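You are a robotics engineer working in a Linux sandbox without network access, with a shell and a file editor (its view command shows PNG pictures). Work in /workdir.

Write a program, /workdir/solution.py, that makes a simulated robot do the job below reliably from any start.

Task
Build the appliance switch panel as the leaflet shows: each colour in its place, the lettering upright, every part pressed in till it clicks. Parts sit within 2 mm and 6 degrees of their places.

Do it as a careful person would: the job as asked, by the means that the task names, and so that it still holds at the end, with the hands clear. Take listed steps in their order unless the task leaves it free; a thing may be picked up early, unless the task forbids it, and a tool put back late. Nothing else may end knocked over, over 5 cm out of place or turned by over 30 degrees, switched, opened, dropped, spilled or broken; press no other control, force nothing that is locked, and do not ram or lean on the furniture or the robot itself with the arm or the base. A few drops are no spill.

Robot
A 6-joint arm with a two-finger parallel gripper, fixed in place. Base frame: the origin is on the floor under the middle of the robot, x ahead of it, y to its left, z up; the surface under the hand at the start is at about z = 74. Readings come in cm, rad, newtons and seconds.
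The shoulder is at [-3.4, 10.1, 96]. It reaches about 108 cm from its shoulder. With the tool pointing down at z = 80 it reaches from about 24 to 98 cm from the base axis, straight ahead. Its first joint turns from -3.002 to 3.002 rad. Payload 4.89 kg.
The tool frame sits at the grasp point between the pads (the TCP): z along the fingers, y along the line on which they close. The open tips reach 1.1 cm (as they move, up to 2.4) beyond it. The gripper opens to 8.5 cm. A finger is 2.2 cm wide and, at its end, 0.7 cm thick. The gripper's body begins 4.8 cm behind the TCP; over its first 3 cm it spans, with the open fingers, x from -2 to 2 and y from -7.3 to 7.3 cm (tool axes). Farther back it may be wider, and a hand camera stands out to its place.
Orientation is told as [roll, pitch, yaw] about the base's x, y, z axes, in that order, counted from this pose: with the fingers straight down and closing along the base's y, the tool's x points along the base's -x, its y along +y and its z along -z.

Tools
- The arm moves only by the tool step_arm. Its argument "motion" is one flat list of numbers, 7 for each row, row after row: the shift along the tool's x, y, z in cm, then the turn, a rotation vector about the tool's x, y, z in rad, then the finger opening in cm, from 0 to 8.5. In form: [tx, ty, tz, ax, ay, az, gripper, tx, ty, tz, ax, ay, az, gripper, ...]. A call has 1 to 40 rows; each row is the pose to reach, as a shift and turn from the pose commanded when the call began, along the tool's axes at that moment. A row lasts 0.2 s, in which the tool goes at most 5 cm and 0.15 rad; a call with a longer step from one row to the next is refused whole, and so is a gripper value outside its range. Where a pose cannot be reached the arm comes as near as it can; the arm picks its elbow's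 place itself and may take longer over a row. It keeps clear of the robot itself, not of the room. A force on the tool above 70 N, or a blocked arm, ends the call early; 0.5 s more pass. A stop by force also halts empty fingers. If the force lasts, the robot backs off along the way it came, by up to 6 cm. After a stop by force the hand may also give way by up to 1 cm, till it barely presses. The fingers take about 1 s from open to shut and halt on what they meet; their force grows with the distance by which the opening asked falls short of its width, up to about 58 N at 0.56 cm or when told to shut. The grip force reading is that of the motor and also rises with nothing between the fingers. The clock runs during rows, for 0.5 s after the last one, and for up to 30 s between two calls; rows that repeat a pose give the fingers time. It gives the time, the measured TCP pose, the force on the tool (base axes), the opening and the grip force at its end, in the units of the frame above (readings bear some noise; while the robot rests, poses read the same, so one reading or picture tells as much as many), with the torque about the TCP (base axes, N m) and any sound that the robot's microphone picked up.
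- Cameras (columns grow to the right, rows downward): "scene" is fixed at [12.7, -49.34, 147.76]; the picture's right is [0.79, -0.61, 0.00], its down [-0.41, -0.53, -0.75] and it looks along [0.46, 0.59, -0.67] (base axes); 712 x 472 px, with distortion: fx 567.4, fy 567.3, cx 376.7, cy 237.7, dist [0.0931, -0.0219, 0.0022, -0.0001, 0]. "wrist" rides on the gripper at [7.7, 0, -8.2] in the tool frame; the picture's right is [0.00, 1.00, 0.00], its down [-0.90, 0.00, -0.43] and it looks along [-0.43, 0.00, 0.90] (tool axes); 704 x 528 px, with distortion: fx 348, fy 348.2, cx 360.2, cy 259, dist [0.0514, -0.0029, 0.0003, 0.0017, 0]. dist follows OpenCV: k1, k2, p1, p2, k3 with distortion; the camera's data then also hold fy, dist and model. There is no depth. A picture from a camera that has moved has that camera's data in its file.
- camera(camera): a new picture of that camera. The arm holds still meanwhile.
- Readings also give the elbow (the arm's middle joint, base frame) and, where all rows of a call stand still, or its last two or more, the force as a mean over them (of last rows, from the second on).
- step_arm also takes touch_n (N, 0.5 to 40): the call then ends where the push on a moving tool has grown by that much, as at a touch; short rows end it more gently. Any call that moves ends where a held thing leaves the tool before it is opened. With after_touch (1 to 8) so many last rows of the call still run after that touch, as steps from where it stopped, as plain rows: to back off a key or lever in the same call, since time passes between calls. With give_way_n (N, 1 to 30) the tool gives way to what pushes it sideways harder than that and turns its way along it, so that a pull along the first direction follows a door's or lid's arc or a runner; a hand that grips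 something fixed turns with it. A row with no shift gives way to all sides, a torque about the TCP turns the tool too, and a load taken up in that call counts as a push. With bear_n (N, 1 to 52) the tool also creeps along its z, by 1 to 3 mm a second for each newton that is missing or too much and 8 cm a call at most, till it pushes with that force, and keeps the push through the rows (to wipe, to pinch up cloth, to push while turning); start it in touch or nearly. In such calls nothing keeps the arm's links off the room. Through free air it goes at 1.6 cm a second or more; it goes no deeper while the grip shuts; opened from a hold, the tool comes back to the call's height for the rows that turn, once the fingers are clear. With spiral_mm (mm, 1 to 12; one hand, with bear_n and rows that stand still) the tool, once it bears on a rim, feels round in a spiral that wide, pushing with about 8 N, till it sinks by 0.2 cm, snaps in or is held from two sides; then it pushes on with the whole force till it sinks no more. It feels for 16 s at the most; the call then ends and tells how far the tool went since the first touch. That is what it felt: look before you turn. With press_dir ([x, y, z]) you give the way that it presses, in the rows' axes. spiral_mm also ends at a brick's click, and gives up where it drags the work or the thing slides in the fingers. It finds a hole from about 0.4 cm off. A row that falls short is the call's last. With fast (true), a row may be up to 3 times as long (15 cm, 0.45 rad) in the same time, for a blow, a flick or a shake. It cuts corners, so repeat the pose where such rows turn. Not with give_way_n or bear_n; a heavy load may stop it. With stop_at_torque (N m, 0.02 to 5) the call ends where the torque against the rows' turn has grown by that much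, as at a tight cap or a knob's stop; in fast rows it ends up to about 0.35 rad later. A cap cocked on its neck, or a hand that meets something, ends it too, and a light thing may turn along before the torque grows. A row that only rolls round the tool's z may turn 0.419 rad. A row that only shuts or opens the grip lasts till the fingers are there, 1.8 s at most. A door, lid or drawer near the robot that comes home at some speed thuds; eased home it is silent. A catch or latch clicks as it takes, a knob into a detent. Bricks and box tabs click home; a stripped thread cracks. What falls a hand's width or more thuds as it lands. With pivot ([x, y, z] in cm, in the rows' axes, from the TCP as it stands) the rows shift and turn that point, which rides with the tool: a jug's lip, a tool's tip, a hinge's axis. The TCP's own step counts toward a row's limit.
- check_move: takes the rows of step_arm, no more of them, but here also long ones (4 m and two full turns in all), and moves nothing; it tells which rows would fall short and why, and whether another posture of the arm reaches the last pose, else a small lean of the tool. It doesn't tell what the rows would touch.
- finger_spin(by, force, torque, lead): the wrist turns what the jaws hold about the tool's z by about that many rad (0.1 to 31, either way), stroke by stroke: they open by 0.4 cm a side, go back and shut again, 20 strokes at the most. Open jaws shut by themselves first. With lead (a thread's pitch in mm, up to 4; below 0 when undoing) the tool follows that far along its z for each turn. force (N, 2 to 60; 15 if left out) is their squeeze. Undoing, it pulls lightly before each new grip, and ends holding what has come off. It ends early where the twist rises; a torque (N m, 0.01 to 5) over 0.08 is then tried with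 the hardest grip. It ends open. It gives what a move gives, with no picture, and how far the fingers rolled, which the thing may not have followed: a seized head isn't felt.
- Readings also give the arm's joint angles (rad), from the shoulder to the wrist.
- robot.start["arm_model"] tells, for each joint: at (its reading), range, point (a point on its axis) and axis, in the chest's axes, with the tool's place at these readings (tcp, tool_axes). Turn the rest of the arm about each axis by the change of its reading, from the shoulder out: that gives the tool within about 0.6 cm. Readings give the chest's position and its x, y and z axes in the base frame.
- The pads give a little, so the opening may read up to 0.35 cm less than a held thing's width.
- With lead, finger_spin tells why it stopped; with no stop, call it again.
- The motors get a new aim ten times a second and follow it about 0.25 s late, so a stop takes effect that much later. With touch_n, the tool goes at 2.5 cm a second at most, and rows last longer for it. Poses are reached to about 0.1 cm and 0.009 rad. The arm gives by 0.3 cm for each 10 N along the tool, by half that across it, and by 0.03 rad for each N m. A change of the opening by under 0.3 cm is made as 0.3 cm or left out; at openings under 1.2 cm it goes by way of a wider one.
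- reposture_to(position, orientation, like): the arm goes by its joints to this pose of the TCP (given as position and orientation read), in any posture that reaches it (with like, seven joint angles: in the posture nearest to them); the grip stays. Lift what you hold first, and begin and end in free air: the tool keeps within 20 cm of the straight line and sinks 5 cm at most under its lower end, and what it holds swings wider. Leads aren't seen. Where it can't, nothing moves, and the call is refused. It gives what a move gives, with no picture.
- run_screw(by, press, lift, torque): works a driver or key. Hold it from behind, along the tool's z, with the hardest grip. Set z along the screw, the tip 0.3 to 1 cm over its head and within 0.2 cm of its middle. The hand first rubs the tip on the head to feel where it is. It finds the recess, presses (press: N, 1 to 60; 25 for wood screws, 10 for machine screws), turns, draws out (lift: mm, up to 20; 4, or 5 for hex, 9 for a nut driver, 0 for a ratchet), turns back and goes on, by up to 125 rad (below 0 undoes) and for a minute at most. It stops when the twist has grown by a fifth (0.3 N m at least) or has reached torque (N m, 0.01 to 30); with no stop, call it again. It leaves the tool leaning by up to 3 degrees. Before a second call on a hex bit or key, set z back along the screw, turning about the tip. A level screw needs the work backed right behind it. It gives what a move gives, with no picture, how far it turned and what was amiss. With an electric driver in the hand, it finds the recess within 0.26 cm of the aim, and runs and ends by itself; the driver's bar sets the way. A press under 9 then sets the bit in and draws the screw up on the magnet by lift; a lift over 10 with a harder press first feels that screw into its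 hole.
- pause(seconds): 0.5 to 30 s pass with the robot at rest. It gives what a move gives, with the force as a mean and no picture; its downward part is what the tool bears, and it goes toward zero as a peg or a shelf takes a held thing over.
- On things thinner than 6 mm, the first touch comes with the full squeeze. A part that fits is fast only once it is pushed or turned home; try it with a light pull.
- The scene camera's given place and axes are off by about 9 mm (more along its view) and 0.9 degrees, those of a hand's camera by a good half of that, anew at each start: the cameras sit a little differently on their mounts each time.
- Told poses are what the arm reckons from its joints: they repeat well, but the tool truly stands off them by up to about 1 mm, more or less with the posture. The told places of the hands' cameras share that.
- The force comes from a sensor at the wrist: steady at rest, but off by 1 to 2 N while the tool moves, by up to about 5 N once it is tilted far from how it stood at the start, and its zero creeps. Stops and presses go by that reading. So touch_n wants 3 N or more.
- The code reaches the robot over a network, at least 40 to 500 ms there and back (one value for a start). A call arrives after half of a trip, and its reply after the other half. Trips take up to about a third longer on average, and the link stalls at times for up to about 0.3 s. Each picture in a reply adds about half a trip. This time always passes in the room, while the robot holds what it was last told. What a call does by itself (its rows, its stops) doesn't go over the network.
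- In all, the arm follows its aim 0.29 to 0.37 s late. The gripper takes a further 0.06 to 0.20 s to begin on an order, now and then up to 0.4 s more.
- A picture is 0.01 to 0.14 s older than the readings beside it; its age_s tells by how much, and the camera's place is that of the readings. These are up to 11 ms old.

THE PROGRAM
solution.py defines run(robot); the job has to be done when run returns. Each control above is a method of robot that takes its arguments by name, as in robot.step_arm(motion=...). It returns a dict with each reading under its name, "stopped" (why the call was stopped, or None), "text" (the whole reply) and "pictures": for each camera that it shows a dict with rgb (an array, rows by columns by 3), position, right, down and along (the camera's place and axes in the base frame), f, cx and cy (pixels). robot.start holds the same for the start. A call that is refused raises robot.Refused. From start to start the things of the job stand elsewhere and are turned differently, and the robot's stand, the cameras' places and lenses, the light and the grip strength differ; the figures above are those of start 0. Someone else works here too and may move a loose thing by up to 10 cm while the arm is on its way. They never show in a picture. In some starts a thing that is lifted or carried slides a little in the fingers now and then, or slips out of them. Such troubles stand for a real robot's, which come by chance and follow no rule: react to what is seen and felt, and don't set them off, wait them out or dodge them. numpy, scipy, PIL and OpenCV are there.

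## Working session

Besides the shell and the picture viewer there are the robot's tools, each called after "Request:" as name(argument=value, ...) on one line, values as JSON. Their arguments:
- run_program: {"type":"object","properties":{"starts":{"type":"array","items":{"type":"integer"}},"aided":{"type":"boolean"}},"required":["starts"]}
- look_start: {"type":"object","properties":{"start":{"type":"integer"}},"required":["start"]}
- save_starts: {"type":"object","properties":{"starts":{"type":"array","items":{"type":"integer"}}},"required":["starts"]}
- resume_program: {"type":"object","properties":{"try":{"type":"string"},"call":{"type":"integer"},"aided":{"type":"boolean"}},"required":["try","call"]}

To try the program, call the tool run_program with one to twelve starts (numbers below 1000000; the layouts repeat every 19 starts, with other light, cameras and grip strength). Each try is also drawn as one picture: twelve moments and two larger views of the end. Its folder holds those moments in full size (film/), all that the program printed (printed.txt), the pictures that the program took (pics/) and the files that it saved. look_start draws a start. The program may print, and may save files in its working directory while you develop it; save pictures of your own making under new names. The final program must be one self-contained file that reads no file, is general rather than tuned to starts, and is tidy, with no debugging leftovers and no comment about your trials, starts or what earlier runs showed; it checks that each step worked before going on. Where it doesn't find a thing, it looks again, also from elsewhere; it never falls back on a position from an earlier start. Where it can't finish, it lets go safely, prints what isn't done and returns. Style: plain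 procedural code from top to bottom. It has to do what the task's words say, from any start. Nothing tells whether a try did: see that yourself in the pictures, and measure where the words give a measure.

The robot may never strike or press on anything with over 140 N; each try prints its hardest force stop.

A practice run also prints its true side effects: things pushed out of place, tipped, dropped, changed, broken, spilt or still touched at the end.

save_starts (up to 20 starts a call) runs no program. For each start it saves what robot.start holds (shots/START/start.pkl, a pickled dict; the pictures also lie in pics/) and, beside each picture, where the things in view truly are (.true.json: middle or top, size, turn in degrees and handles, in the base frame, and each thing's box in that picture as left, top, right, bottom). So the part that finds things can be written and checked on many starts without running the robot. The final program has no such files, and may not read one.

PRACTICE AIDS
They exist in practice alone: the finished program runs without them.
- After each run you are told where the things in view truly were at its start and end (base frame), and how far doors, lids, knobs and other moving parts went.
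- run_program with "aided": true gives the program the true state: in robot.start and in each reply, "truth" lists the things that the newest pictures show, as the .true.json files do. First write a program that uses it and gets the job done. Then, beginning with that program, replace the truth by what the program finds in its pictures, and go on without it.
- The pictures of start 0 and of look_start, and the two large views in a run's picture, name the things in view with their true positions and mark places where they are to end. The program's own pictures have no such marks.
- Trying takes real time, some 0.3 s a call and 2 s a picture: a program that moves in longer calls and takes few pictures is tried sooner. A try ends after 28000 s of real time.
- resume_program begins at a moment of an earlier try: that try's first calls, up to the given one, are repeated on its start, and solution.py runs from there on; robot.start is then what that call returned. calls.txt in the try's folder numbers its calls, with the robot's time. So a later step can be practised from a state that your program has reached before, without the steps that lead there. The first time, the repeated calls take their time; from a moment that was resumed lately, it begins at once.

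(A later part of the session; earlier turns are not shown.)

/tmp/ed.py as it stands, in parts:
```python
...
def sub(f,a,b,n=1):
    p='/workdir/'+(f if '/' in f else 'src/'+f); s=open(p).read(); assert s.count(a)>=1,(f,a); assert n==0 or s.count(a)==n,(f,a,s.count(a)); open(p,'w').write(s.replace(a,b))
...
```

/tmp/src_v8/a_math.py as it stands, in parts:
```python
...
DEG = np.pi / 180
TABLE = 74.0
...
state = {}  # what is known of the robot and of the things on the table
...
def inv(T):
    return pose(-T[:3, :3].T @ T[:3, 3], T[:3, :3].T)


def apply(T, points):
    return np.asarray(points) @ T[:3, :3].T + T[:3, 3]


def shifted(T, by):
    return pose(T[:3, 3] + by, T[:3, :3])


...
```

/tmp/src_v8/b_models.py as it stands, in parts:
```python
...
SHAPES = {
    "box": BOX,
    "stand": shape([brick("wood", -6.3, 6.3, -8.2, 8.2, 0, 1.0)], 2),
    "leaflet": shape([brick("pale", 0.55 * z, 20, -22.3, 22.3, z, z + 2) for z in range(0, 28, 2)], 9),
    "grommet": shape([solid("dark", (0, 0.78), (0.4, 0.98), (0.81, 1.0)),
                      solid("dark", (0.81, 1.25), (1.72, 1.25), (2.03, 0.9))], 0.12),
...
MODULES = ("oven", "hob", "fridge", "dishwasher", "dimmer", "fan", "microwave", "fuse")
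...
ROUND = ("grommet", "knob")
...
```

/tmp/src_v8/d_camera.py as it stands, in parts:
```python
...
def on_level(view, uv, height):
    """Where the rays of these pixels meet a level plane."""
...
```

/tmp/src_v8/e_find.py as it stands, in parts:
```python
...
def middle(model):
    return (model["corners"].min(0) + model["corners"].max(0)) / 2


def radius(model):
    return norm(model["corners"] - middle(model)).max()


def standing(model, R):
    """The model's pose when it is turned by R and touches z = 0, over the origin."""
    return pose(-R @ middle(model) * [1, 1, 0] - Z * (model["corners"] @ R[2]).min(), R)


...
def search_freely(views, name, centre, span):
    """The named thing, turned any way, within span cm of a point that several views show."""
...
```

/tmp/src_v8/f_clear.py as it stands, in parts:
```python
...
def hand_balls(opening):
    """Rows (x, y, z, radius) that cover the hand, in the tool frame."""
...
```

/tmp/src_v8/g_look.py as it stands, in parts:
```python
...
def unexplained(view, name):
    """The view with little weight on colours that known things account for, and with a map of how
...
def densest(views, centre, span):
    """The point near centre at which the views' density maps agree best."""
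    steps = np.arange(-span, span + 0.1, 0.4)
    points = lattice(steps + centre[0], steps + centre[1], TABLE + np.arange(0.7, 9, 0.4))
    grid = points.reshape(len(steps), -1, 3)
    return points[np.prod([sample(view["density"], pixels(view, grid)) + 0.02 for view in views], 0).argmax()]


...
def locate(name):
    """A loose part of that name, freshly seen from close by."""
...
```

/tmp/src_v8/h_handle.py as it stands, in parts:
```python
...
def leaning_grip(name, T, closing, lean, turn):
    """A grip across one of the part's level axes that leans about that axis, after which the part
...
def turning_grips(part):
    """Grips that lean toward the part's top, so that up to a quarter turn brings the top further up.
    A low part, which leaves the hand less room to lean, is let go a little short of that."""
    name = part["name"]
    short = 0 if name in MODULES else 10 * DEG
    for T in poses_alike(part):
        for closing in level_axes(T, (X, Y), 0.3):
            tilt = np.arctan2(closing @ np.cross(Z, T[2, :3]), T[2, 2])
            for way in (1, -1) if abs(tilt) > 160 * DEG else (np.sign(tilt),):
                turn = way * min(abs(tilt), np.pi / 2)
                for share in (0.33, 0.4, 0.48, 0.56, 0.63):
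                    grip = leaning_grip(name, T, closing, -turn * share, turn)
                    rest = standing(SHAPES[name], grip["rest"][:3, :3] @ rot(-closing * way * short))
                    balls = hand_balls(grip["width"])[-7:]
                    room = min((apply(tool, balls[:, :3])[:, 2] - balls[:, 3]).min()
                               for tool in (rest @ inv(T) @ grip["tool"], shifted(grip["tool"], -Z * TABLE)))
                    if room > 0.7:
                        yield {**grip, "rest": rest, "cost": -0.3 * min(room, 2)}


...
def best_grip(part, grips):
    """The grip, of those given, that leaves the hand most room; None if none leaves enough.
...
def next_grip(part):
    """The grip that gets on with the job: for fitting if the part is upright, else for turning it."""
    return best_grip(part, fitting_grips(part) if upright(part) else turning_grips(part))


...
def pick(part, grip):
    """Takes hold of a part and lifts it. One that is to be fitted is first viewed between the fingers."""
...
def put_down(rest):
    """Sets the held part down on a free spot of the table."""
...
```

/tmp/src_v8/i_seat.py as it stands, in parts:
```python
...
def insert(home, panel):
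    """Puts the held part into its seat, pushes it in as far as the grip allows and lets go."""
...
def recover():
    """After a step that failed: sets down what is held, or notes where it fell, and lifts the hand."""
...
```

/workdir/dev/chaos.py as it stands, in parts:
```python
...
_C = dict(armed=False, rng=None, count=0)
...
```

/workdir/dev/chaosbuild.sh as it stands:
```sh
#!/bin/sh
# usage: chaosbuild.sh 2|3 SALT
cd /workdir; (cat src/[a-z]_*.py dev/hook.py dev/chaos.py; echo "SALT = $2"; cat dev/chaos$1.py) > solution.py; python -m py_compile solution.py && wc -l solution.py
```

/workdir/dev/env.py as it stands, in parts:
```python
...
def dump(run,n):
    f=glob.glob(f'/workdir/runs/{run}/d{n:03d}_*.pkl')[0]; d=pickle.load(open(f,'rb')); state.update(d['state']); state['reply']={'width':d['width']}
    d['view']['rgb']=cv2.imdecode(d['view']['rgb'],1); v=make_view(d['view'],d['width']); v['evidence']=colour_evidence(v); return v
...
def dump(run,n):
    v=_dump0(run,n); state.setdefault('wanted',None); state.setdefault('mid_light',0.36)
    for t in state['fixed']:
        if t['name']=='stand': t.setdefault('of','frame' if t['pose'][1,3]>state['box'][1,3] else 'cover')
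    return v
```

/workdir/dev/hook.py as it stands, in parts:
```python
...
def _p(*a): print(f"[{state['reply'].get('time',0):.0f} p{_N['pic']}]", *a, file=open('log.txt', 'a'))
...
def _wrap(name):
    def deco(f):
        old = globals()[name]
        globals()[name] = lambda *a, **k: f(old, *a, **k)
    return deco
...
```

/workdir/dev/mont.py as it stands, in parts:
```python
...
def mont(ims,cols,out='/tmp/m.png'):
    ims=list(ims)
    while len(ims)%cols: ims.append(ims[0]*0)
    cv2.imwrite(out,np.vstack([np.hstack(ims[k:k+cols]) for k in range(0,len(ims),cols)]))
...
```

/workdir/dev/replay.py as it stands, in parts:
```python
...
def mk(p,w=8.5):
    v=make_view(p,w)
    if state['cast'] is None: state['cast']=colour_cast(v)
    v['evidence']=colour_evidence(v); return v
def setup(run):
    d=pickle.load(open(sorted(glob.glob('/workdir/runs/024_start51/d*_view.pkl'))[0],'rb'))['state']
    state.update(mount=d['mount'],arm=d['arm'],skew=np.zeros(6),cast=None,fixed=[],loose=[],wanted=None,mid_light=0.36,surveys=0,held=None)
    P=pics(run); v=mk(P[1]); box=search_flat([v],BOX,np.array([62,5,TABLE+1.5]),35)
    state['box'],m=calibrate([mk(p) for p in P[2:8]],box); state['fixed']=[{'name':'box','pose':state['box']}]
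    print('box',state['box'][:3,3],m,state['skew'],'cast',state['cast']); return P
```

View /workdir/runs/030_start111/film.png

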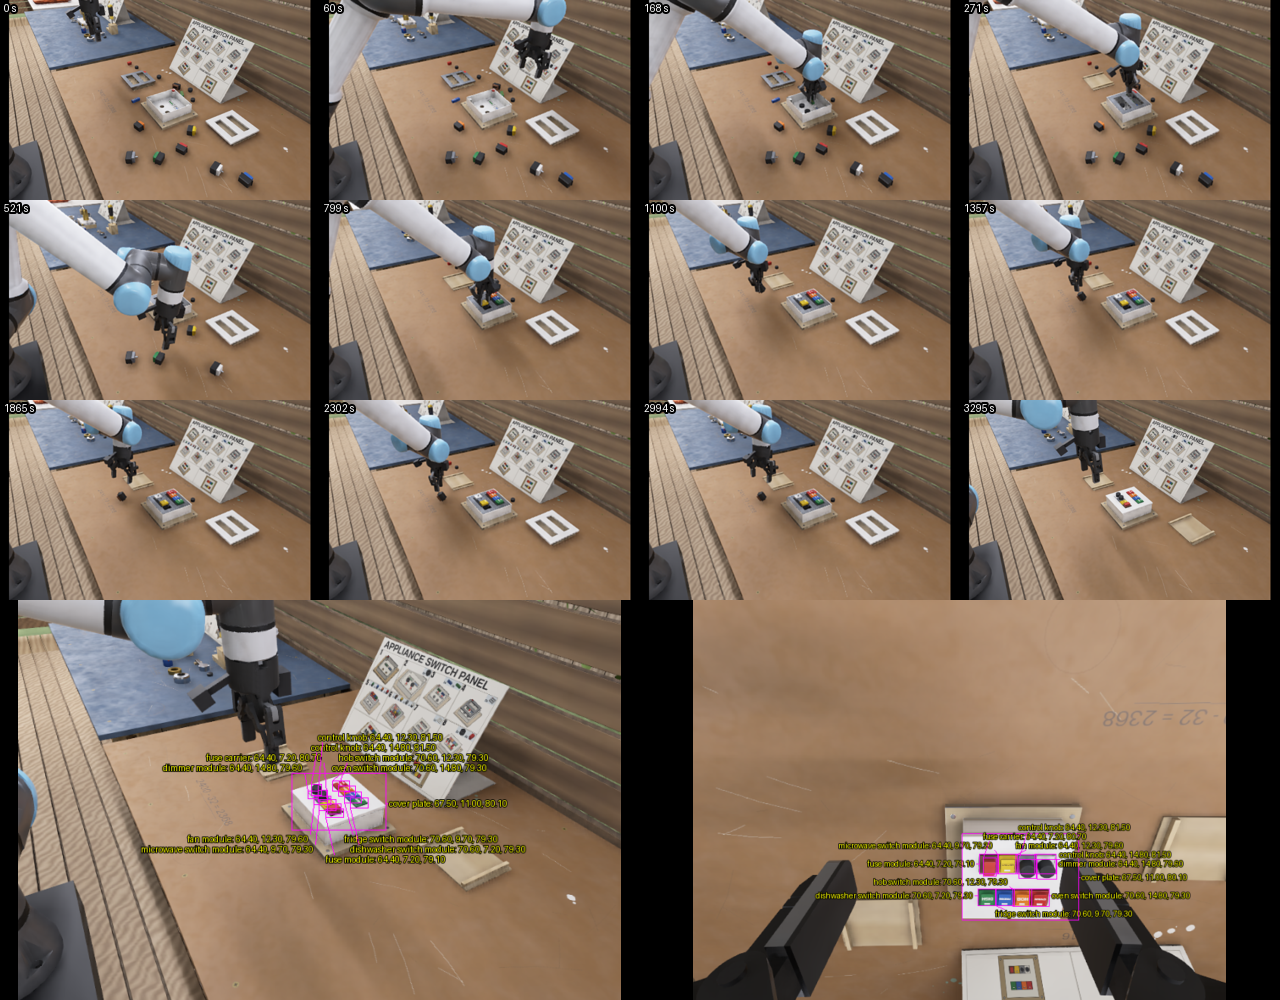

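```bash
cd /workdir && cat dev/replay.py | head -60; cat dev/mont.py; python - <<'E'
import re,glob,json
L=[l.split() for l in open('runs/030_start111/calls.txt')]
cams=[(int(l[0]),float(l[1])) for l in L if l[3]=='camera']
print([c for c in cams if 780<c[1]<1500])
print(sorted(glob.glob('runs/030_start111/pics/*_wrist.png'))[55:70])
E
```

```text
exec(open('/workdir/dev/env.py').read())
import json,os
def pics(run):
    out=[]
    for f in sorted(glob.glob(f'/workdir/runs/{run}/pics/*_wrist.json')):
        p=json.load(open(f)); p['rgb']=cv2.imread(f[:-4]+'png')[...,::-1].copy(); p['n']=int(os.path.basename(f)[:3]); out.append(p)
    return out
def mk(p,w=8.5):
    v=make_view(p,w)
    if state['cast'] is None: state['cast']=colour_cast(v)
    v['evidence']=colour_evidence(v); return v
def setup(run):
    d=pickle.load(open(sorted(glob.glob('/workdir/runs/024_start51/d*_view.pkl'))[0],'rb'))['state']
    state.update(mount=d['mount'],arm=d['arm'],skew=np.zeros(6),cast=None,fixed=[],loose=[],wanted=None,mid_light=0.36,surveys=0,held=None)
    P=pics(run); v=mk(P[1]); box=search_flat([v],BOX,np.array([62,5,TABLE+1.5]),35)
    state['box'],m=calibrate([mk(p) for p in P[2:8]],box); state['fixed']=[{'name':'box','pose':state['box']}]
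    print('box',state['box'][:3,3],m,state['skew'],'cast',state['cast']); return P
import sys,pickle,cv2,numpy as np
def mont(ims,cols,out='/tmp/m.png'):
    ims=list(ims)
    while len(ims)%cols: ims.append(ims[0]*0)
    cv2.imwrite(out,np.vstack([np.hstack(ims[k:k+cols]) for k in range(0,len(ims),cols)]))
def load(f):
    return pickle.load(open(f,'rb'))['pictures']['wrist']
def crop(f,cx,cy,w,h,s,gamma=1):
    im=load(f)['rgb'][...,::-1][cy-h//2:cy+h//2,cx-w//2:cx+w//2]
    im=(255*(im/255.)**gamma).astype('u1')
    return cv2.resize(im[::-1,::-1],None,fx=s,fy=s,interpolation=cv2.INTER_CUBIC)
[(348, 786.3), (360, 809.4), (371, 834.8), (382, 865.1), (386, 875.7), (392, 887.1), (394, 890.4), (396, 895.8), (398, 902.3), (400, 906.7), (411, 943.2), (413, 946.5), (415, 951.9), (417, 958.4), (419, 962.8), (430, 999.1), (432, 1002.4), (434, 1007.8), (436, 1014.2), (438, 1018.7), (449, 1056.0), (451, 1059.3), (453, 1064.7), (455, 1071.1), (457, 1075.6), (468, 1111.9), (470, 1115.2), (472, 1118.5), (474, 1122.0), (476, 1128.2), (478, 1131.5), (480, 1135.4), (482, 1141.9), (484, 1146.3), (495, 1182.4), (497, 1185.7), (499, 1189.0), (501, 1192.3), (503, 1198.5), (505, 1201.8), (507, 1205.1), (509, 1208.4), (511, 1213.5), (513, 1219.9), (515, 1224.3), (526, 1260.2), (528, 1263.5), (530, 1268.9), (532, 1275.3), (534, 1279.8), (547, 1320.6), (549, 1323.9), (551, 1330.1), (553, 1333.4), (555, 1337.5), (557, 1344.0), (559, 1348.5), (570, 1385.9), (572, 1389.2), (574, 1395.4), (576, 1398.7), (578, 1402.0), (580, 1405.3), (582, 1410.9), (584, 1417.3), (586, 1421.8), (597, 1459.5), (599, 1462.9), (601, 1469.0), (603, 1472.3), (605, 1476.5), (607, 1483.2), (609, 1487.7)]
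['runs/030_start111/pics/110_wrist.png', 'runs/030_start111/pics/1111_wrist.png', 'runs/030_start111/pics/1113_wrist.png', 'runs/030_start111/pics/1125_wrist.png', 'runs/030_start111/pics/1127_wrist.png', 'runs/030_start111/pics/1129_wrist.png', 'runs/030_start111/pics/1131_wrist.png', 'runs/030_start111/pics/1133_wrist.png', 'runs/030_start111/pics/1135_wrist.png', 'runs/030_start111/pics/1137_wrist.png', 'runs/030_start111/pics/1139_wrist.png', 'runs/030_start111/pics/1141_wrist.png', 'runs/030_start111/pics/1152_wrist.png', 'runs/030_start111/pics/1154_wrist.png', 'runs/030_start111/pics/1156_wrist.png']
```

```bash
cd /workdir && sed -i "s/n'\]=int(os.path.basename(f)\[:3\]); out.append(p)/n']=int(os.path.basename(f).split('_')[0]); out.append(p)/; s/^    return out$/    return sorted(out,key=lambda p:p['n'])/" dev/replay.py && cat > /tmp/r1.py <<'E'
exec(open('/workdir/dev/replay.py').read())
P=setup('030_start111')
print([p['n'] for p in P][50:75])
sel=[p for p in P if 360<=p['n']<=470][:20]
ims=[]
for p in sel:
    im=np.ascontiguousarray(p['rgb'][110:410,210:510,::-1]); cv2.putText(im,str(p['n']),(3,14),0,.5,(255,255,255),1); ims.append(im)
mont(ims,5)
E
python /tmp/r1.py
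```

```text
box [67.491 10.971 73.974] 0.9357037037037037 [ 0.28  -0.08   0.745  0.001 -0.002  0.008] cast [-0.101 -0.078]
[319, 323, 327, 341, 353, 357, 361, 375, 387, 391, 395, 408, 419, 431, 435, 441, 444, 446, 448, 450, 462, 464, 466, 468, 470]
```

View /tmp/m.png

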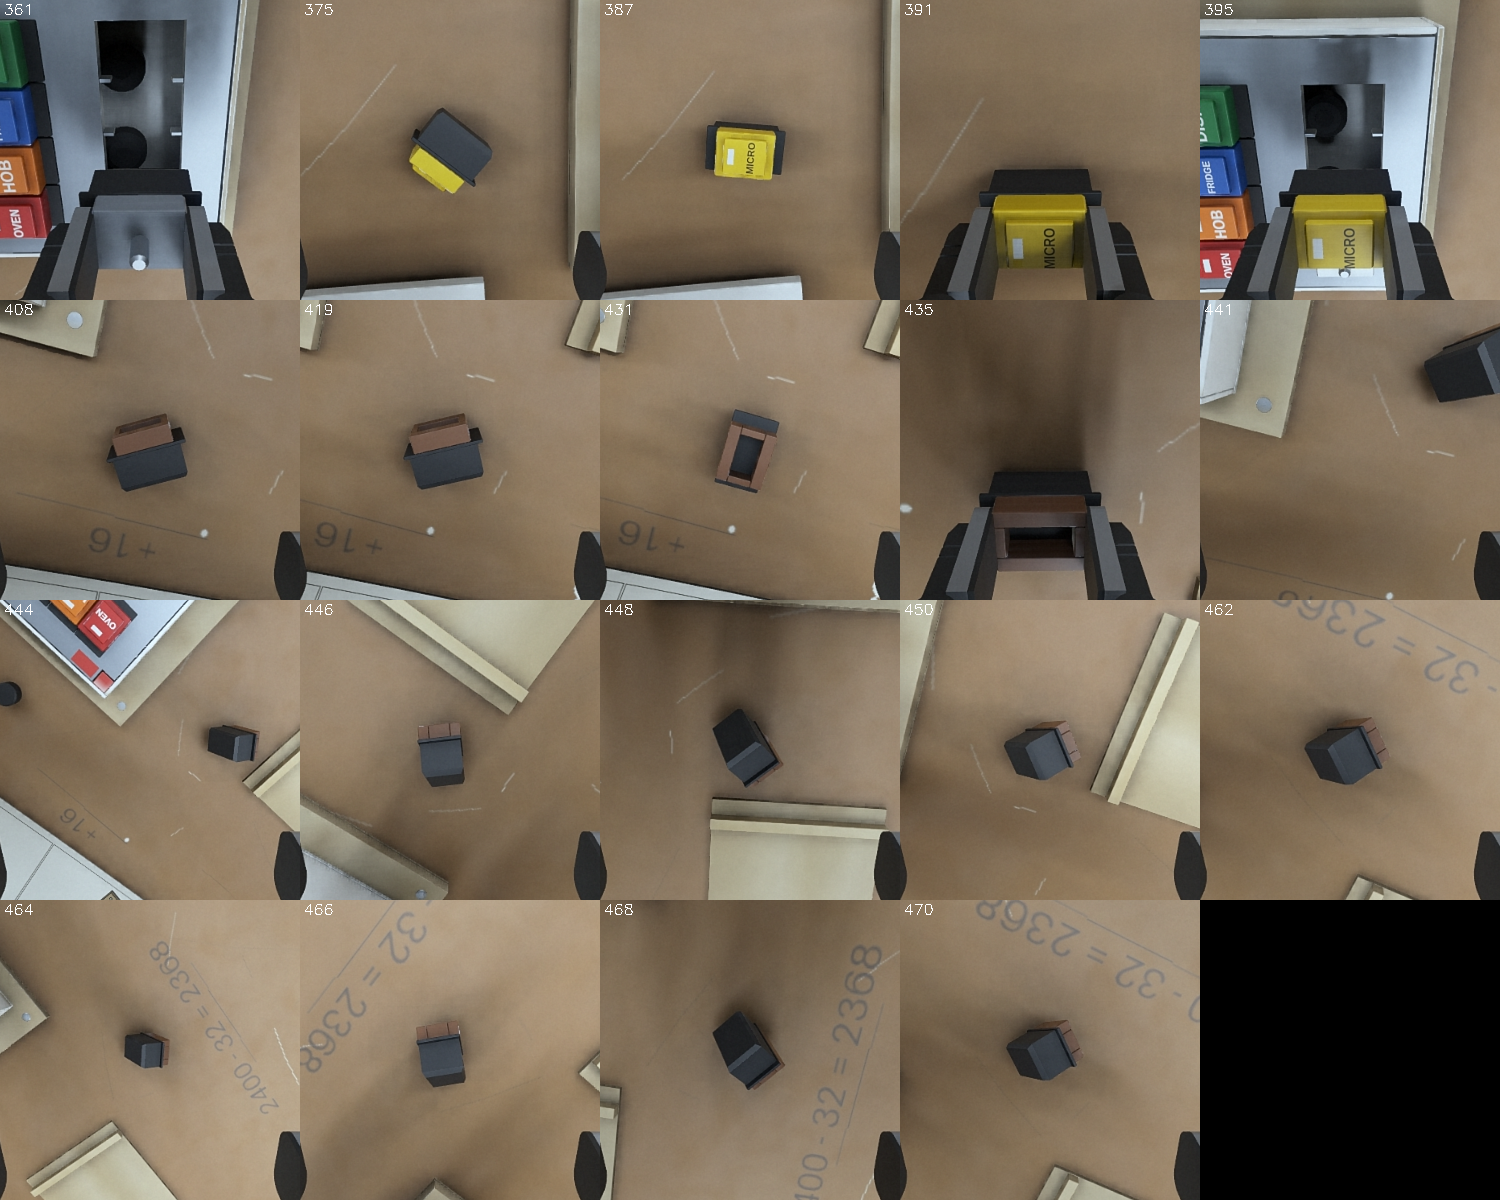

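```bash
cd /workdir && cat > /tmp/r2.py <<'E'
exec(open('/workdir/dev/replay.py').read())
P=setup('030_start111'); D={p['n']:p for p in P}
state['wanted']='fuse'
views=[unexplained(mk(D[n]),'fuse') for n in (466,468,470)]
spot=on_level(views[0],[(360,259)],75.5)[0]
part=search_freely(views,'fuse',densest(views,spot,3),1.5+0.6*radius(SHAPES['fuse']))
print(part, np.arccos(part['pose'][2,2])/DEG)
pickle.dump((part,{k:v for k,v in state.items()}),open('/tmp/part.pkl','wb'))
state['aim']=state['tool']=views[0]['tool']
print('turning',[(g['cost'],g['rest'][2,:3]) for g in turning_grips(part)])
print('best',next_grip(part))
# all stable rests of each shape
for name in ('oven','dimmer','fuse','carrier','grommet','knob','earth block'):
    m=SHAPES[name]; H=ConvexHull(m['corners']); eq=np.unique(H.equations.round(3),axis=0)
    print(name,'middle',middle(m))
    seen=[]
    for e in eq:
        n=e[:3]; pts=m['corners'][np.abs(m['corners']@n+e[3])<0.01]
        up=-n; key=(round(np.arccos(np.clip(up[2],-1,1))/DEG), round(np.arctan2(abs(up[1]),abs(up[0]))/DEG) if name not in ROUND else 0)
        if key in seen: continue
        seen.append(key)
        T=shifted(standing(m,Rotation.align_vectors([Z],[up])[0].as_matrix()),[55,-20,TABLE])
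        pt={'name':name,'pose':T}
        c=apply(T,pts)[:,:2]-apply(T,middle(m))[:2]
        try: marg=-ConvexHull(c).equations[:,2].max()
        except Exception: marg=-9
        if marg<-0.7: continue
        g=next_grip(pt)
        print('   tilt/az',key,'margin %.2f'%marg,'grips',len(list(turning_grips(pt))), g and ('fit' if 'rest' not in g else 'to tilt %.0f'%(np.arccos(np.clip(g['rest'][2,2],-1,1))/DEG)))
E
python /tmp/r2.py
```

```text
box [67.491 10.971 73.974] 0.9357037037037037 [ 0.28  -0.08   0.745  0.001 -0.002  0.008] cast [-0.101 -0.078]
{'name': 'fuse', 'pose': array([[-0.383,  0.637, -0.669, 52.237],
       [ 0.317,  0.771,  0.552, 29.188],
       [ 0.868, -0.001, -0.497, 75.844],
       [ 0.   ,  0.   ,  0.   ,  1.   ]]), 'match': 0.8638211382113821, 'sight': np.float64(1.0)} 119.78987656567818
turning []
best None
oven middle [ 0.   0.  -0.3]
   tilt/az (90, 0) margin -0.30 grips 6 to tilt 0
   tilt/az (80, 0) margin 0.67 grips 8 to tilt 0
   tilt/az (66, 0) margin -0.50 grips 10 to tilt 0
   tilt/az (121, 0) margin 0.45 grips 0 None
   tilt/az (147, 0) margin -0.02 grips 7 to tilt 80
   tilt/az (90, 90) margin -0.30 grips 4 to tilt 0
   tilt/az (91, 90) margin -0.29 grips 3 to tilt 0
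   tilt/az (88, 90) margin 0.51 grips 6 to tilt 0
   tilt/az (140, 90) margin -0.01 grips 7 to tilt 88
   tilt/az (0, 0) margin 1.00 grips 20 fit
   tilt/az (180, 0) margin 0.90 grips 6 to tilt 88
dimmer middle [0.   0.   0.04]
   tilt/az (90, 0) margin 0.04 grips 6 to tilt 0
   tilt/az (80, 0) margin 0.33 grips 8 to tilt 0
   tilt/az (121, 0) margin 0.16 grips 0 None
   tilt/az (142, 0) margin 0.50 grips 7 to tilt 80
   tilt/az (145, 7) margin -0.45 grips 7 to tilt 80
   tilt/az (149, 22) margin -0.20 grips 7 to tilt 80
   tilt/az (150, 38) margin 0.05 grips 0 None
   tilt/az (149, 52) margin -0.17 grips 0 None
   tilt/az (146, 68) margin -0.41 grips 8 to tilt 88
   tilt/az (90, 90) margin 0.04 grips 4 to tilt 0
   tilt/az (91, 90) margin 0.05 grips 3 to tilt 0
   tilt/az (88, 90) margin 0.17 grips 6 to tilt 0
   tilt/az (134, 90) margin 0.04 grips 7 to tilt 88
   tilt/az (0, 0) margin 1.00 grips 20 fit
   tilt/az (180, 0) margin 0.30 grips 16 to tilt 90
fuse middle [ 0.     0.    -0.422]
   tilt/az (90, 0) margin -0.42 grips 6 to tilt 0
   tilt/az (80, 0) margin 0.79 grips 8 to tilt 0
   tilt/az (66, 0) margin -0.39 grips 10 to tilt 0
   tilt/az (121, 0) margin 0.56 grips 0 None
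   tilt/az (90, 90) margin -0.42 grips 4 to tilt 0
   tilt/az (91, 90) margin -0.41 grips 3 to tilt 0
   tilt/az (88, 90) margin 0.64 grips 6 to tilt 0
   tilt/az (66, 90) margin -0.66 grips 10 to tilt 0
   tilt/az (180, 90) margin -0.64 grips 7 to tilt 88
   tilt/az (0, 0) margin 1.00 grips 20 fit
carrier middle [0.   0.   0.94]
   tilt/az (90, 0) margin -0.21 grips 6 to tilt 10
   tilt/az (99, 0) margin -0.20 grips 3 to tilt 10
   tilt/az (81, 0) margin 0.40 grips 8 to tilt 10
   tilt/az (67, 0) margin -0.17 grips 10 to tilt 10
   tilt/az (90, 90) margin -0.21 grips 6 to tilt 10
   tilt/az (97, 90) margin -0.29 grips 4 to tilt 10
   tilt/az (77, 90) margin 0.39 grips 9 to tilt 10
   tilt/az (64, 90) margin -0.31 grips 10 to tilt 10
   tilt/az (0, 0) margin 0.45 grips 20 fit
   tilt/az (180, 0) margin 0.73 grips 10 to tilt 91
grommet middle [0.    0.    1.015]
   tilt/az (90, 0) margin 0.16 grips 6 to tilt 10
   tilt/az (60, 0) margin 0.13 grips 10 to tilt 10
   tilt/az (138, 0) margin 0.01 grips 7 to tilt 70
   tilt/az (0, 0) margin 0.77 grips 180 fit
   tilt/az (180, 0) margin 0.89 grips 216 to tilt 100
knob middle [0.  0.  0.7]
   tilt/az (90, 0) margin 0.14 grips 6 to tilt 10
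   tilt/az (152, 0) margin -0.45 grips 7 to tilt 100
   tilt/az (0, 0) margin 1.04 grips 180 fit
   tilt/az (180, 0) margin 0.89 grips 216 to tilt 100
earth block middle [0.    0.    0.703]
   tilt/az (90, 0) margin 0.45 grips 6 to tilt 10
   tilt/az (68, 0) margin -0.20 grips 10 to tilt 10
   tilt/az (180, 0) margin 0.26 grips 24 to tilt 100
   tilt/az (180, 10) margin 0.26 grips 24 to tilt 100
   tilt/az (180, 21) margin 0.24 grips 24 to tilt 100
   tilt/az (180, 40) margin 0.08 grips 24 to tilt 100
   tilt/az (180, 50) margin -0.19 grips 24 to tilt 100
   tilt/az (180, 69) margin -0.38 grips 24 to tilt 100
   tilt/az (90, 90) margin 0.45 grips 7 to tilt 10
   tilt/az (68, 90) margin -0.05 grips 10 to tilt 10
   tilt/az (0, 0) margin 0.50 grips 20 fit
```

```bash
cd /workdir && python - <<'E'
import sys; sys.path.insert(0,'/tmp')
from ed import sub, func
sub('h_handle.py','''    A low part, which leaves the hand less room to lean, is let go a little short of that."""''',
'''    A low part, which leaves the hand less room to lean, is let go a little short of that.
    One whose top slants down too far to come up in one go is first laid level."""''')
sub('h_handle.py','''            for way in (1, -1) if abs(tilt) > 160 * DEG else (np.sign(tilt),):
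                turn = way * min(abs(tilt), np.pi / 2)
''','''            slanting = 105 * DEG < abs(tilt) < 135 * DEG
            for way in (1, -1) if abs(tilt) > 160 * DEG else (np.sign(tilt),):
                turn = way * (abs(tilt) - 80 * DEG if slanting else min(abs(tilt), np.pi / 2))
''')
E
python /tmp/r2.py | grep -vE "margin -0.[3-9]" | head -40
cat > dev/chaos5.py <<'E'
def _tipping(part, degrees):
    name, T = part['name'], part['pose']
    for closing in (Y, -Y):
        tilt = np.arctan2(closing @ np.cross(Z, T[2, :3]), T[2, 2])
        for way in (1, -1) if abs(tilt) < 0.3 else (np.sign(tilt),):
            turn = -way * degrees * DEG
            for share in (0.4, 0.48, 0.56):
                grip = leaning_grip(name, T, closing, -turn * share, turn)
                balls = hand_balls(grip["width"])[-7:]
                room = min((apply(tool, balls[:, :3])[:, 2] - balls[:, 3]).min() for tool in (grip['rest'] @ inv(T) @ grip["tool"], shifted(grip["tool"], -Z * TABLE)))
                if room > 0.7: yield {**grip, 'cost': -0.3 * min(room, 2)}
@_wrap('fit_part')
def _(f, name, home):
    if _C['rng'] is None:
        seed = SALT + int(abs(state['robot'].start['position'][0] * 100 + state['robot'].start['pictures']['wrist']['f'] * 10))
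        _C.update(rng=np.random.default_rng(seed))
    if name in MODULES and (_C['rng'].random() < 0.5 or name == 'fuse'):
        state['mishaps'] = 0
        try:
            for degrees in (None, 80, 41):
                part = locate(name); grip = best_grip(part, _tipping(part, degrees)) if degrees else next_grip(part)
                if not grip or 'rest' not in grip: break
                pick(part, grip); put_down(grip['rest']); _p(' CHAOS tipped', name, 'to %.0f' % (np.arccos(np.clip(grip['rest'][2, 2], -1, 1)) / DEG))
        except Stuck: recover()
    try: f(name, home)
    except Stuck as e:
        _p('GAVE UP', name, e); raise
E
dev/chaosbuild.sh 5 1
```

```text
box [67.491 10.971 73.974] 0.9357037037037037 [ 0.28  -0.08   0.745  0.001 -0.002  0.008] cast [-0.101 -0.078]
{'name': 'fuse', 'pose': array([[-0.383,  0.637, -0.669, 52.237],
       [ 0.317,  0.771,  0.552, 29.188],
       [ 0.868, -0.001, -0.497, 75.844],
       [ 0.   ,  0.   ,  0.   ,  1.   ]]), 'match': 0.8638211382113821, 'sight': np.float64(1.0)} 119.78987656567818
turning [(-0.6, array([0.984, 0.   , 0.177])), (-0.6, array([0.984, 0.   , 0.177])), (-0.6, array([0.984, 0.   , 0.177])), (-0.6, array([0.984, 0.   , 0.177])), (-0.6, array([0.984, 0.   , 0.177])), (-0.6, array([0.984, 0.   , 0.177])), (-0.6, array([0.984, 0.   , 0.177])), (-0.6, array([0.984, 0.   , 0.177])), (-0.6, array([0.984, 0.   , 0.177])), (-0.6, array([0.984, 0.   , 0.177]))]
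best {'tool': array([[-0.751,  0.637,  0.175, 51.51 ],
       [ 0.62 ,  0.771, -0.145, 29.791],
       [-0.227, -0.001, -0.974, 77.469],
       [ 0.   ,  0.   ,  0.   ,  1.   ]]), 'part': array([[-0.383,  0.637, -0.669, 52.237],
       [ 0.317,  0.771,  0.552, 29.188],
       [ 0.868, -0.001, -0.497, 75.844],
       [ 0.   ,  0.   ,  0.   ,  1.   ]]), 'width': np.float64(2.42), 'rest': array([[ 0.177,  0.   , -0.984, -0.416],
       [ 0.   ,  1.   ,  0.   ,  0.   ],
       [ 0.984,  0.   ,  0.177,  2.067],
       [ 0.   ,  0.   ,  0.   ,  1.   ]]), 'cost': -0.6, 'opening': np.float64(3.82), 'gap': np.float64(9.417419883647431)}
oven middle [ 0.   0.  -0.3]
   tilt/az (80, 0) margin 0.67 grips 8 to tilt 0
   tilt/az (121, 0) margin 0.45 grips 10 to tilt 80
   tilt/az (147, 0) margin -0.02 grips 7 to tilt 80
   tilt/az (91, 90) margin -0.29 grips 3 to tilt 0
   tilt/az (88, 90) margin 0.51 grips 6 to tilt 0
   tilt/az (140, 90) margin -0.01 grips 7 to tilt 88
   tilt/az (0, 0) margin 1.00 grips 20 fit
   tilt/az (180, 0) margin 0.90 grips 6 to tilt 88
dimmer middle [0.   0.   0.04]
   tilt/az (90, 0) margin 0.04 grips 6 to tilt 0
   tilt/az (80, 0) margin 0.33 grips 8 to tilt 0
   tilt/az (121, 0) margin 0.16 grips 10 to tilt 80
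   tilt/az (142, 0) margin 0.50 grips 7 to tilt 80
   tilt/az (149, 22) margin -0.20 grips 7 to tilt 80
   tilt/az (150, 38) margin 0.05 grips 0 None
   tilt/az (149, 52) margin -0.17 grips 0 None
   tilt/az (90, 90) margin 0.04 grips 4 to tilt 0
   tilt/az (91, 90) margin 0.05 grips 3 to tilt 0
   tilt/az (88, 90) margin 0.17 grips 6 to tilt 0
   tilt/az (134, 90) margin 0.04 grips 10 to tilt 88
   tilt/az (0, 0) margin 1.00 grips 20 fit
   tilt/az (180, 0) margin 0.30 grips 16 to tilt 90
fuse middle [ 0.     0.    -0.422]
1978 solution.py
```

Request:
run_program(starts=[16,3,8], aided=true)

```text
start 16: the program ran to its end; ended at 1362 s after 612 calls; force stops 0; side effects: none; picture: runs/031_start16/film.png
truly, at the start (base frame, cm): cable grommet middle [77.7, 38.1, 75.0], turned -22.0 degrees; cable grommet middle [85.0, 18.9, 75.0], turned -117.0 degrees; earth terminal block middle [79.5, 18.1, 74.7], turned -115.0 degrees; neutral terminal block middle [57.7, 24.7, 74.7], turned -172.0 degrees; grid frame middle [66.5, 41.0, 75.6], turned -90.0 degrees; oven switch module middle [59.5, -11.9, 75.2], turned -155.0 degrees; hob switch module middle [51.3, 6.8, 75.2], turned -165.0 degrees; fridge switch module middle [69.9, -32.9, 75.2], turned -171.0 degrees; dishwasher switch module middle [49.9, -11.5, 75.2], turned -53.0 degrees; dimmer module middle [64.6, -25.5, 75.2], turned 113.0 degrees; fan module middle [42.2, -6.6, 75.2], turned 150.0 degrees; microwave switch module middle [68.1, -6.0, 75.2], turned 137.0 degrees; fuse module middle [80.6, 25.0, 75.2], turned 30.0 degrees; cover plate middle [83.5, -12.0, 75.6], turned -90.0 degrees; fuse carrier middle [70.3, 61.1, 74.9], turned 96.0 degrees; control knob middle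 [81.4, 11.6, 74.7], turned -35.0 degrees
truly, at the end (base frame, cm): oven switch module middle [70.6, 14.8, 79.3], turned -90.0 degrees; hob switch module middle [70.6, 12.3, 79.3], turned -90.0 degrees; fridge switch module middle [70.6, 9.7, 79.3], turned -90.0 degrees; dishwasher switch module middle [70.6, 7.2, 79.3], turned -90.0 degrees; dimmer module middle [64.4, 14.8, 79.6], turned 90.0 degrees; fan module middle [64.4, 12.3, 79.6], turned -90.0 degrees; microwave switch module middle [64.4, 9.7, 79.3], turned -90.0 degrees; fuse module middle [64.4, 7.2, 79.1], turned -90.0 degrees; cover plate middle [67.5, 11.0, 80.1], turned -90.0 degrees; fuse carrier middle [64.4, 7.2, 80.6], turned 89.0 degrees; control knob middle [64.4, 14.8, 81.5], turned 43.0 degrees; control knob middle [64.4, 12.3, 81.5], turned 154.0 degrees

start 3: the program ran to its end; ended at 1361 s after 650 calls; force stops 0; side effects: none; picture: runs/031_start3/film.png
truly, at the start (base frame, cm): cable grommet middle [61.3, 34.1, 75.0], turned 126.0 degrees; cable grommet middle [87.0, 1.0, 75.0], turned -41.0 degrees; earth terminal block middle [64.8, 27.0, 74.7], turned 66.0 degrees; neutral terminal block middle [87.5, 49.7, 74.7], turned 163.0 degrees; grid frame middle [71.5, 41.0, 75.6], turned -90.0 degrees; oven switch module middle [65.3, -25.2, 75.2], turned 160.0 degrees; hob switch module middle [83.9, -28.3, 75.2], turned -16.0 degrees; fridge switch module middle [66.2, -3.9, 75.2], turned 15.0 degrees; dishwasher switch module middle [52.8, 18.3, 75.2], turned -131.0 degrees; dimmer module middle [74.7, -28.4, 75.2], turned 172.0 degrees; fan module middle [54.1, -5.5, 75.2], turned 71.0 degrees; microwave switch module middle [51.1, -17.9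, 75.2], turned -98.0 degrees; fuse module middle [84.9, 14.4, 75.2], turned -102.0 degrees; cover plate middle [88.5, -12.0, 75.6], turned -90.0 degrees; fuse carrier middle [84.9, 5.9, 74.9], turned -71.0 degrees; control knob middle [86.3, 27.1, 74.7], turned 118.0 degrees
truly, at the end (base frame, cm): oven switch module middle [75.6, 14.8, 79.3], turned -90.0 degrees; hob switch module middle [75.6, 12.3, 79.3], turned -90.0 degrees; fridge switch module middle [75.6, 9.7, 79.3], turned -90.0 degrees; dishwasher switch module middle [75.6, 7.2, 79.3], turned -90.0 degrees; dimmer module middle [69.4, 14.8, 79.6], turned 90.0 degrees; fan module middle [69.4, 12.3, 79.6], turned -90.0 degrees; microwave switch module middle [69.4, 9.7, 79.3], turned -90.0 degrees; fuse module middle [69.4, 7.2, 79.1], turned -90.0 degrees; cover plate middle [72.5, 11.0, 80.1], turned -89.0 degrees; fuse carrier middle [69.4, 7.2, 80.6], turned -90.0 degrees; control knob middle [69.4, 14.8, 81.5], turned -176.0 degrees; control knob middle [69.4, 12.3, 81.5], turned -6.0 degrees

start 8: the program ran to its end; ended at 1661 s after 727 calls; force stops 0; side effects: none; picture: runs/031_start8/film.png
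truly, at the start (base frame, cm): cable grommet middle [44.8, -3.7, 75.0], turned -37.0 degrees; cable grommet middle [62.6, 44.7, 75.0], turned 138.0 degrees; earth terminal block middle [74.6, 3.2, 74.7], turned 154.0 degrees; neutral terminal block middle [76.4, 35.2, 74.7], turned -154.0 degrees; grid frame middle [61.5, 31.0, 75.6], turned -90.0 degrees; oven switch module middle [43.6, -40.1, 75.2], turned 168.0 degrees; hob switch module middle [77.8, -1.9, 75.2], turned 179.0 degrees; fridge switch module middle [41.6, -16.0, 75.2], turned 31.0 degrees; dishwasher switch module middle [80.0, -8.7, 75.2], turned 59.0 degrees; dimmer module middle [71.9, -36.9, 75.2], turned -102.0 degrees; fan module middle [66.3, -23.2, 75.2], turned -179.0 degrees; microwave switch module middle [48.3, -12.5, 75.2], turned 21.0 degrees; fuse module middle [59.0, -15.7, 75.2], turned 25.0 degrees; cover plate middle [78.5, -22.0, 75.6], turned -90.0 degrees; fuse carrier middle [38.4, 19.8, 74.9], turned -28.0 degrees; control knob middle [75.8, 8.6, 74.7], turned -113.0 degrees
truly, at the end (base frame, cm): cable grommet middle [60.5, 3.4, 75.7], turned 49.0 degrees; cable grommet middle [60.5, -1.4, 75.7], turned -165.0 degrees; grid frame middle [62.5, 1.0, 79.1], turned -90.0 degrees; oven switch module middle [65.6, 4.8, 79.3], turned -90.0 degrees; hob switch module middle [65.6, 2.3, 79.3], turned -90.0 degrees; fridge switch module middle [65.6, -0.2, 79.3], turned -90.0 degrees; dishwasher switch module middle [65.6, -2.8, 79.3], turned -90.0 degrees; dimmer module middle [47.5, 25.0, 76.0], turned -90.0 degrees; fan module middle [59.4, 4.8, 79.6], turned -90.0 degrees; microwave switch module middle [48.3, -12.5, 75.2], turned 21.0 degrees; fuse module middle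 [59.0, -15.7, 75.2], turned 25.0 degrees; cover plate middle [78.5, -22.0, 75.6], turned -90.0 degrees; fuse carrier middle [38.4, 19.8, 74.9], turned -28.0 degrees; control knob middle [75.8, 8.6, 74.7], turned -113.0 degrees; control knob middle [80.5, 41.2, 74.7], turned 57.0 degrees
Stopped at the dimmer: it does not go into its seat. Not fitted: dimmer, fan, microwave, fuse, cover, knob, knob, carrier.
```

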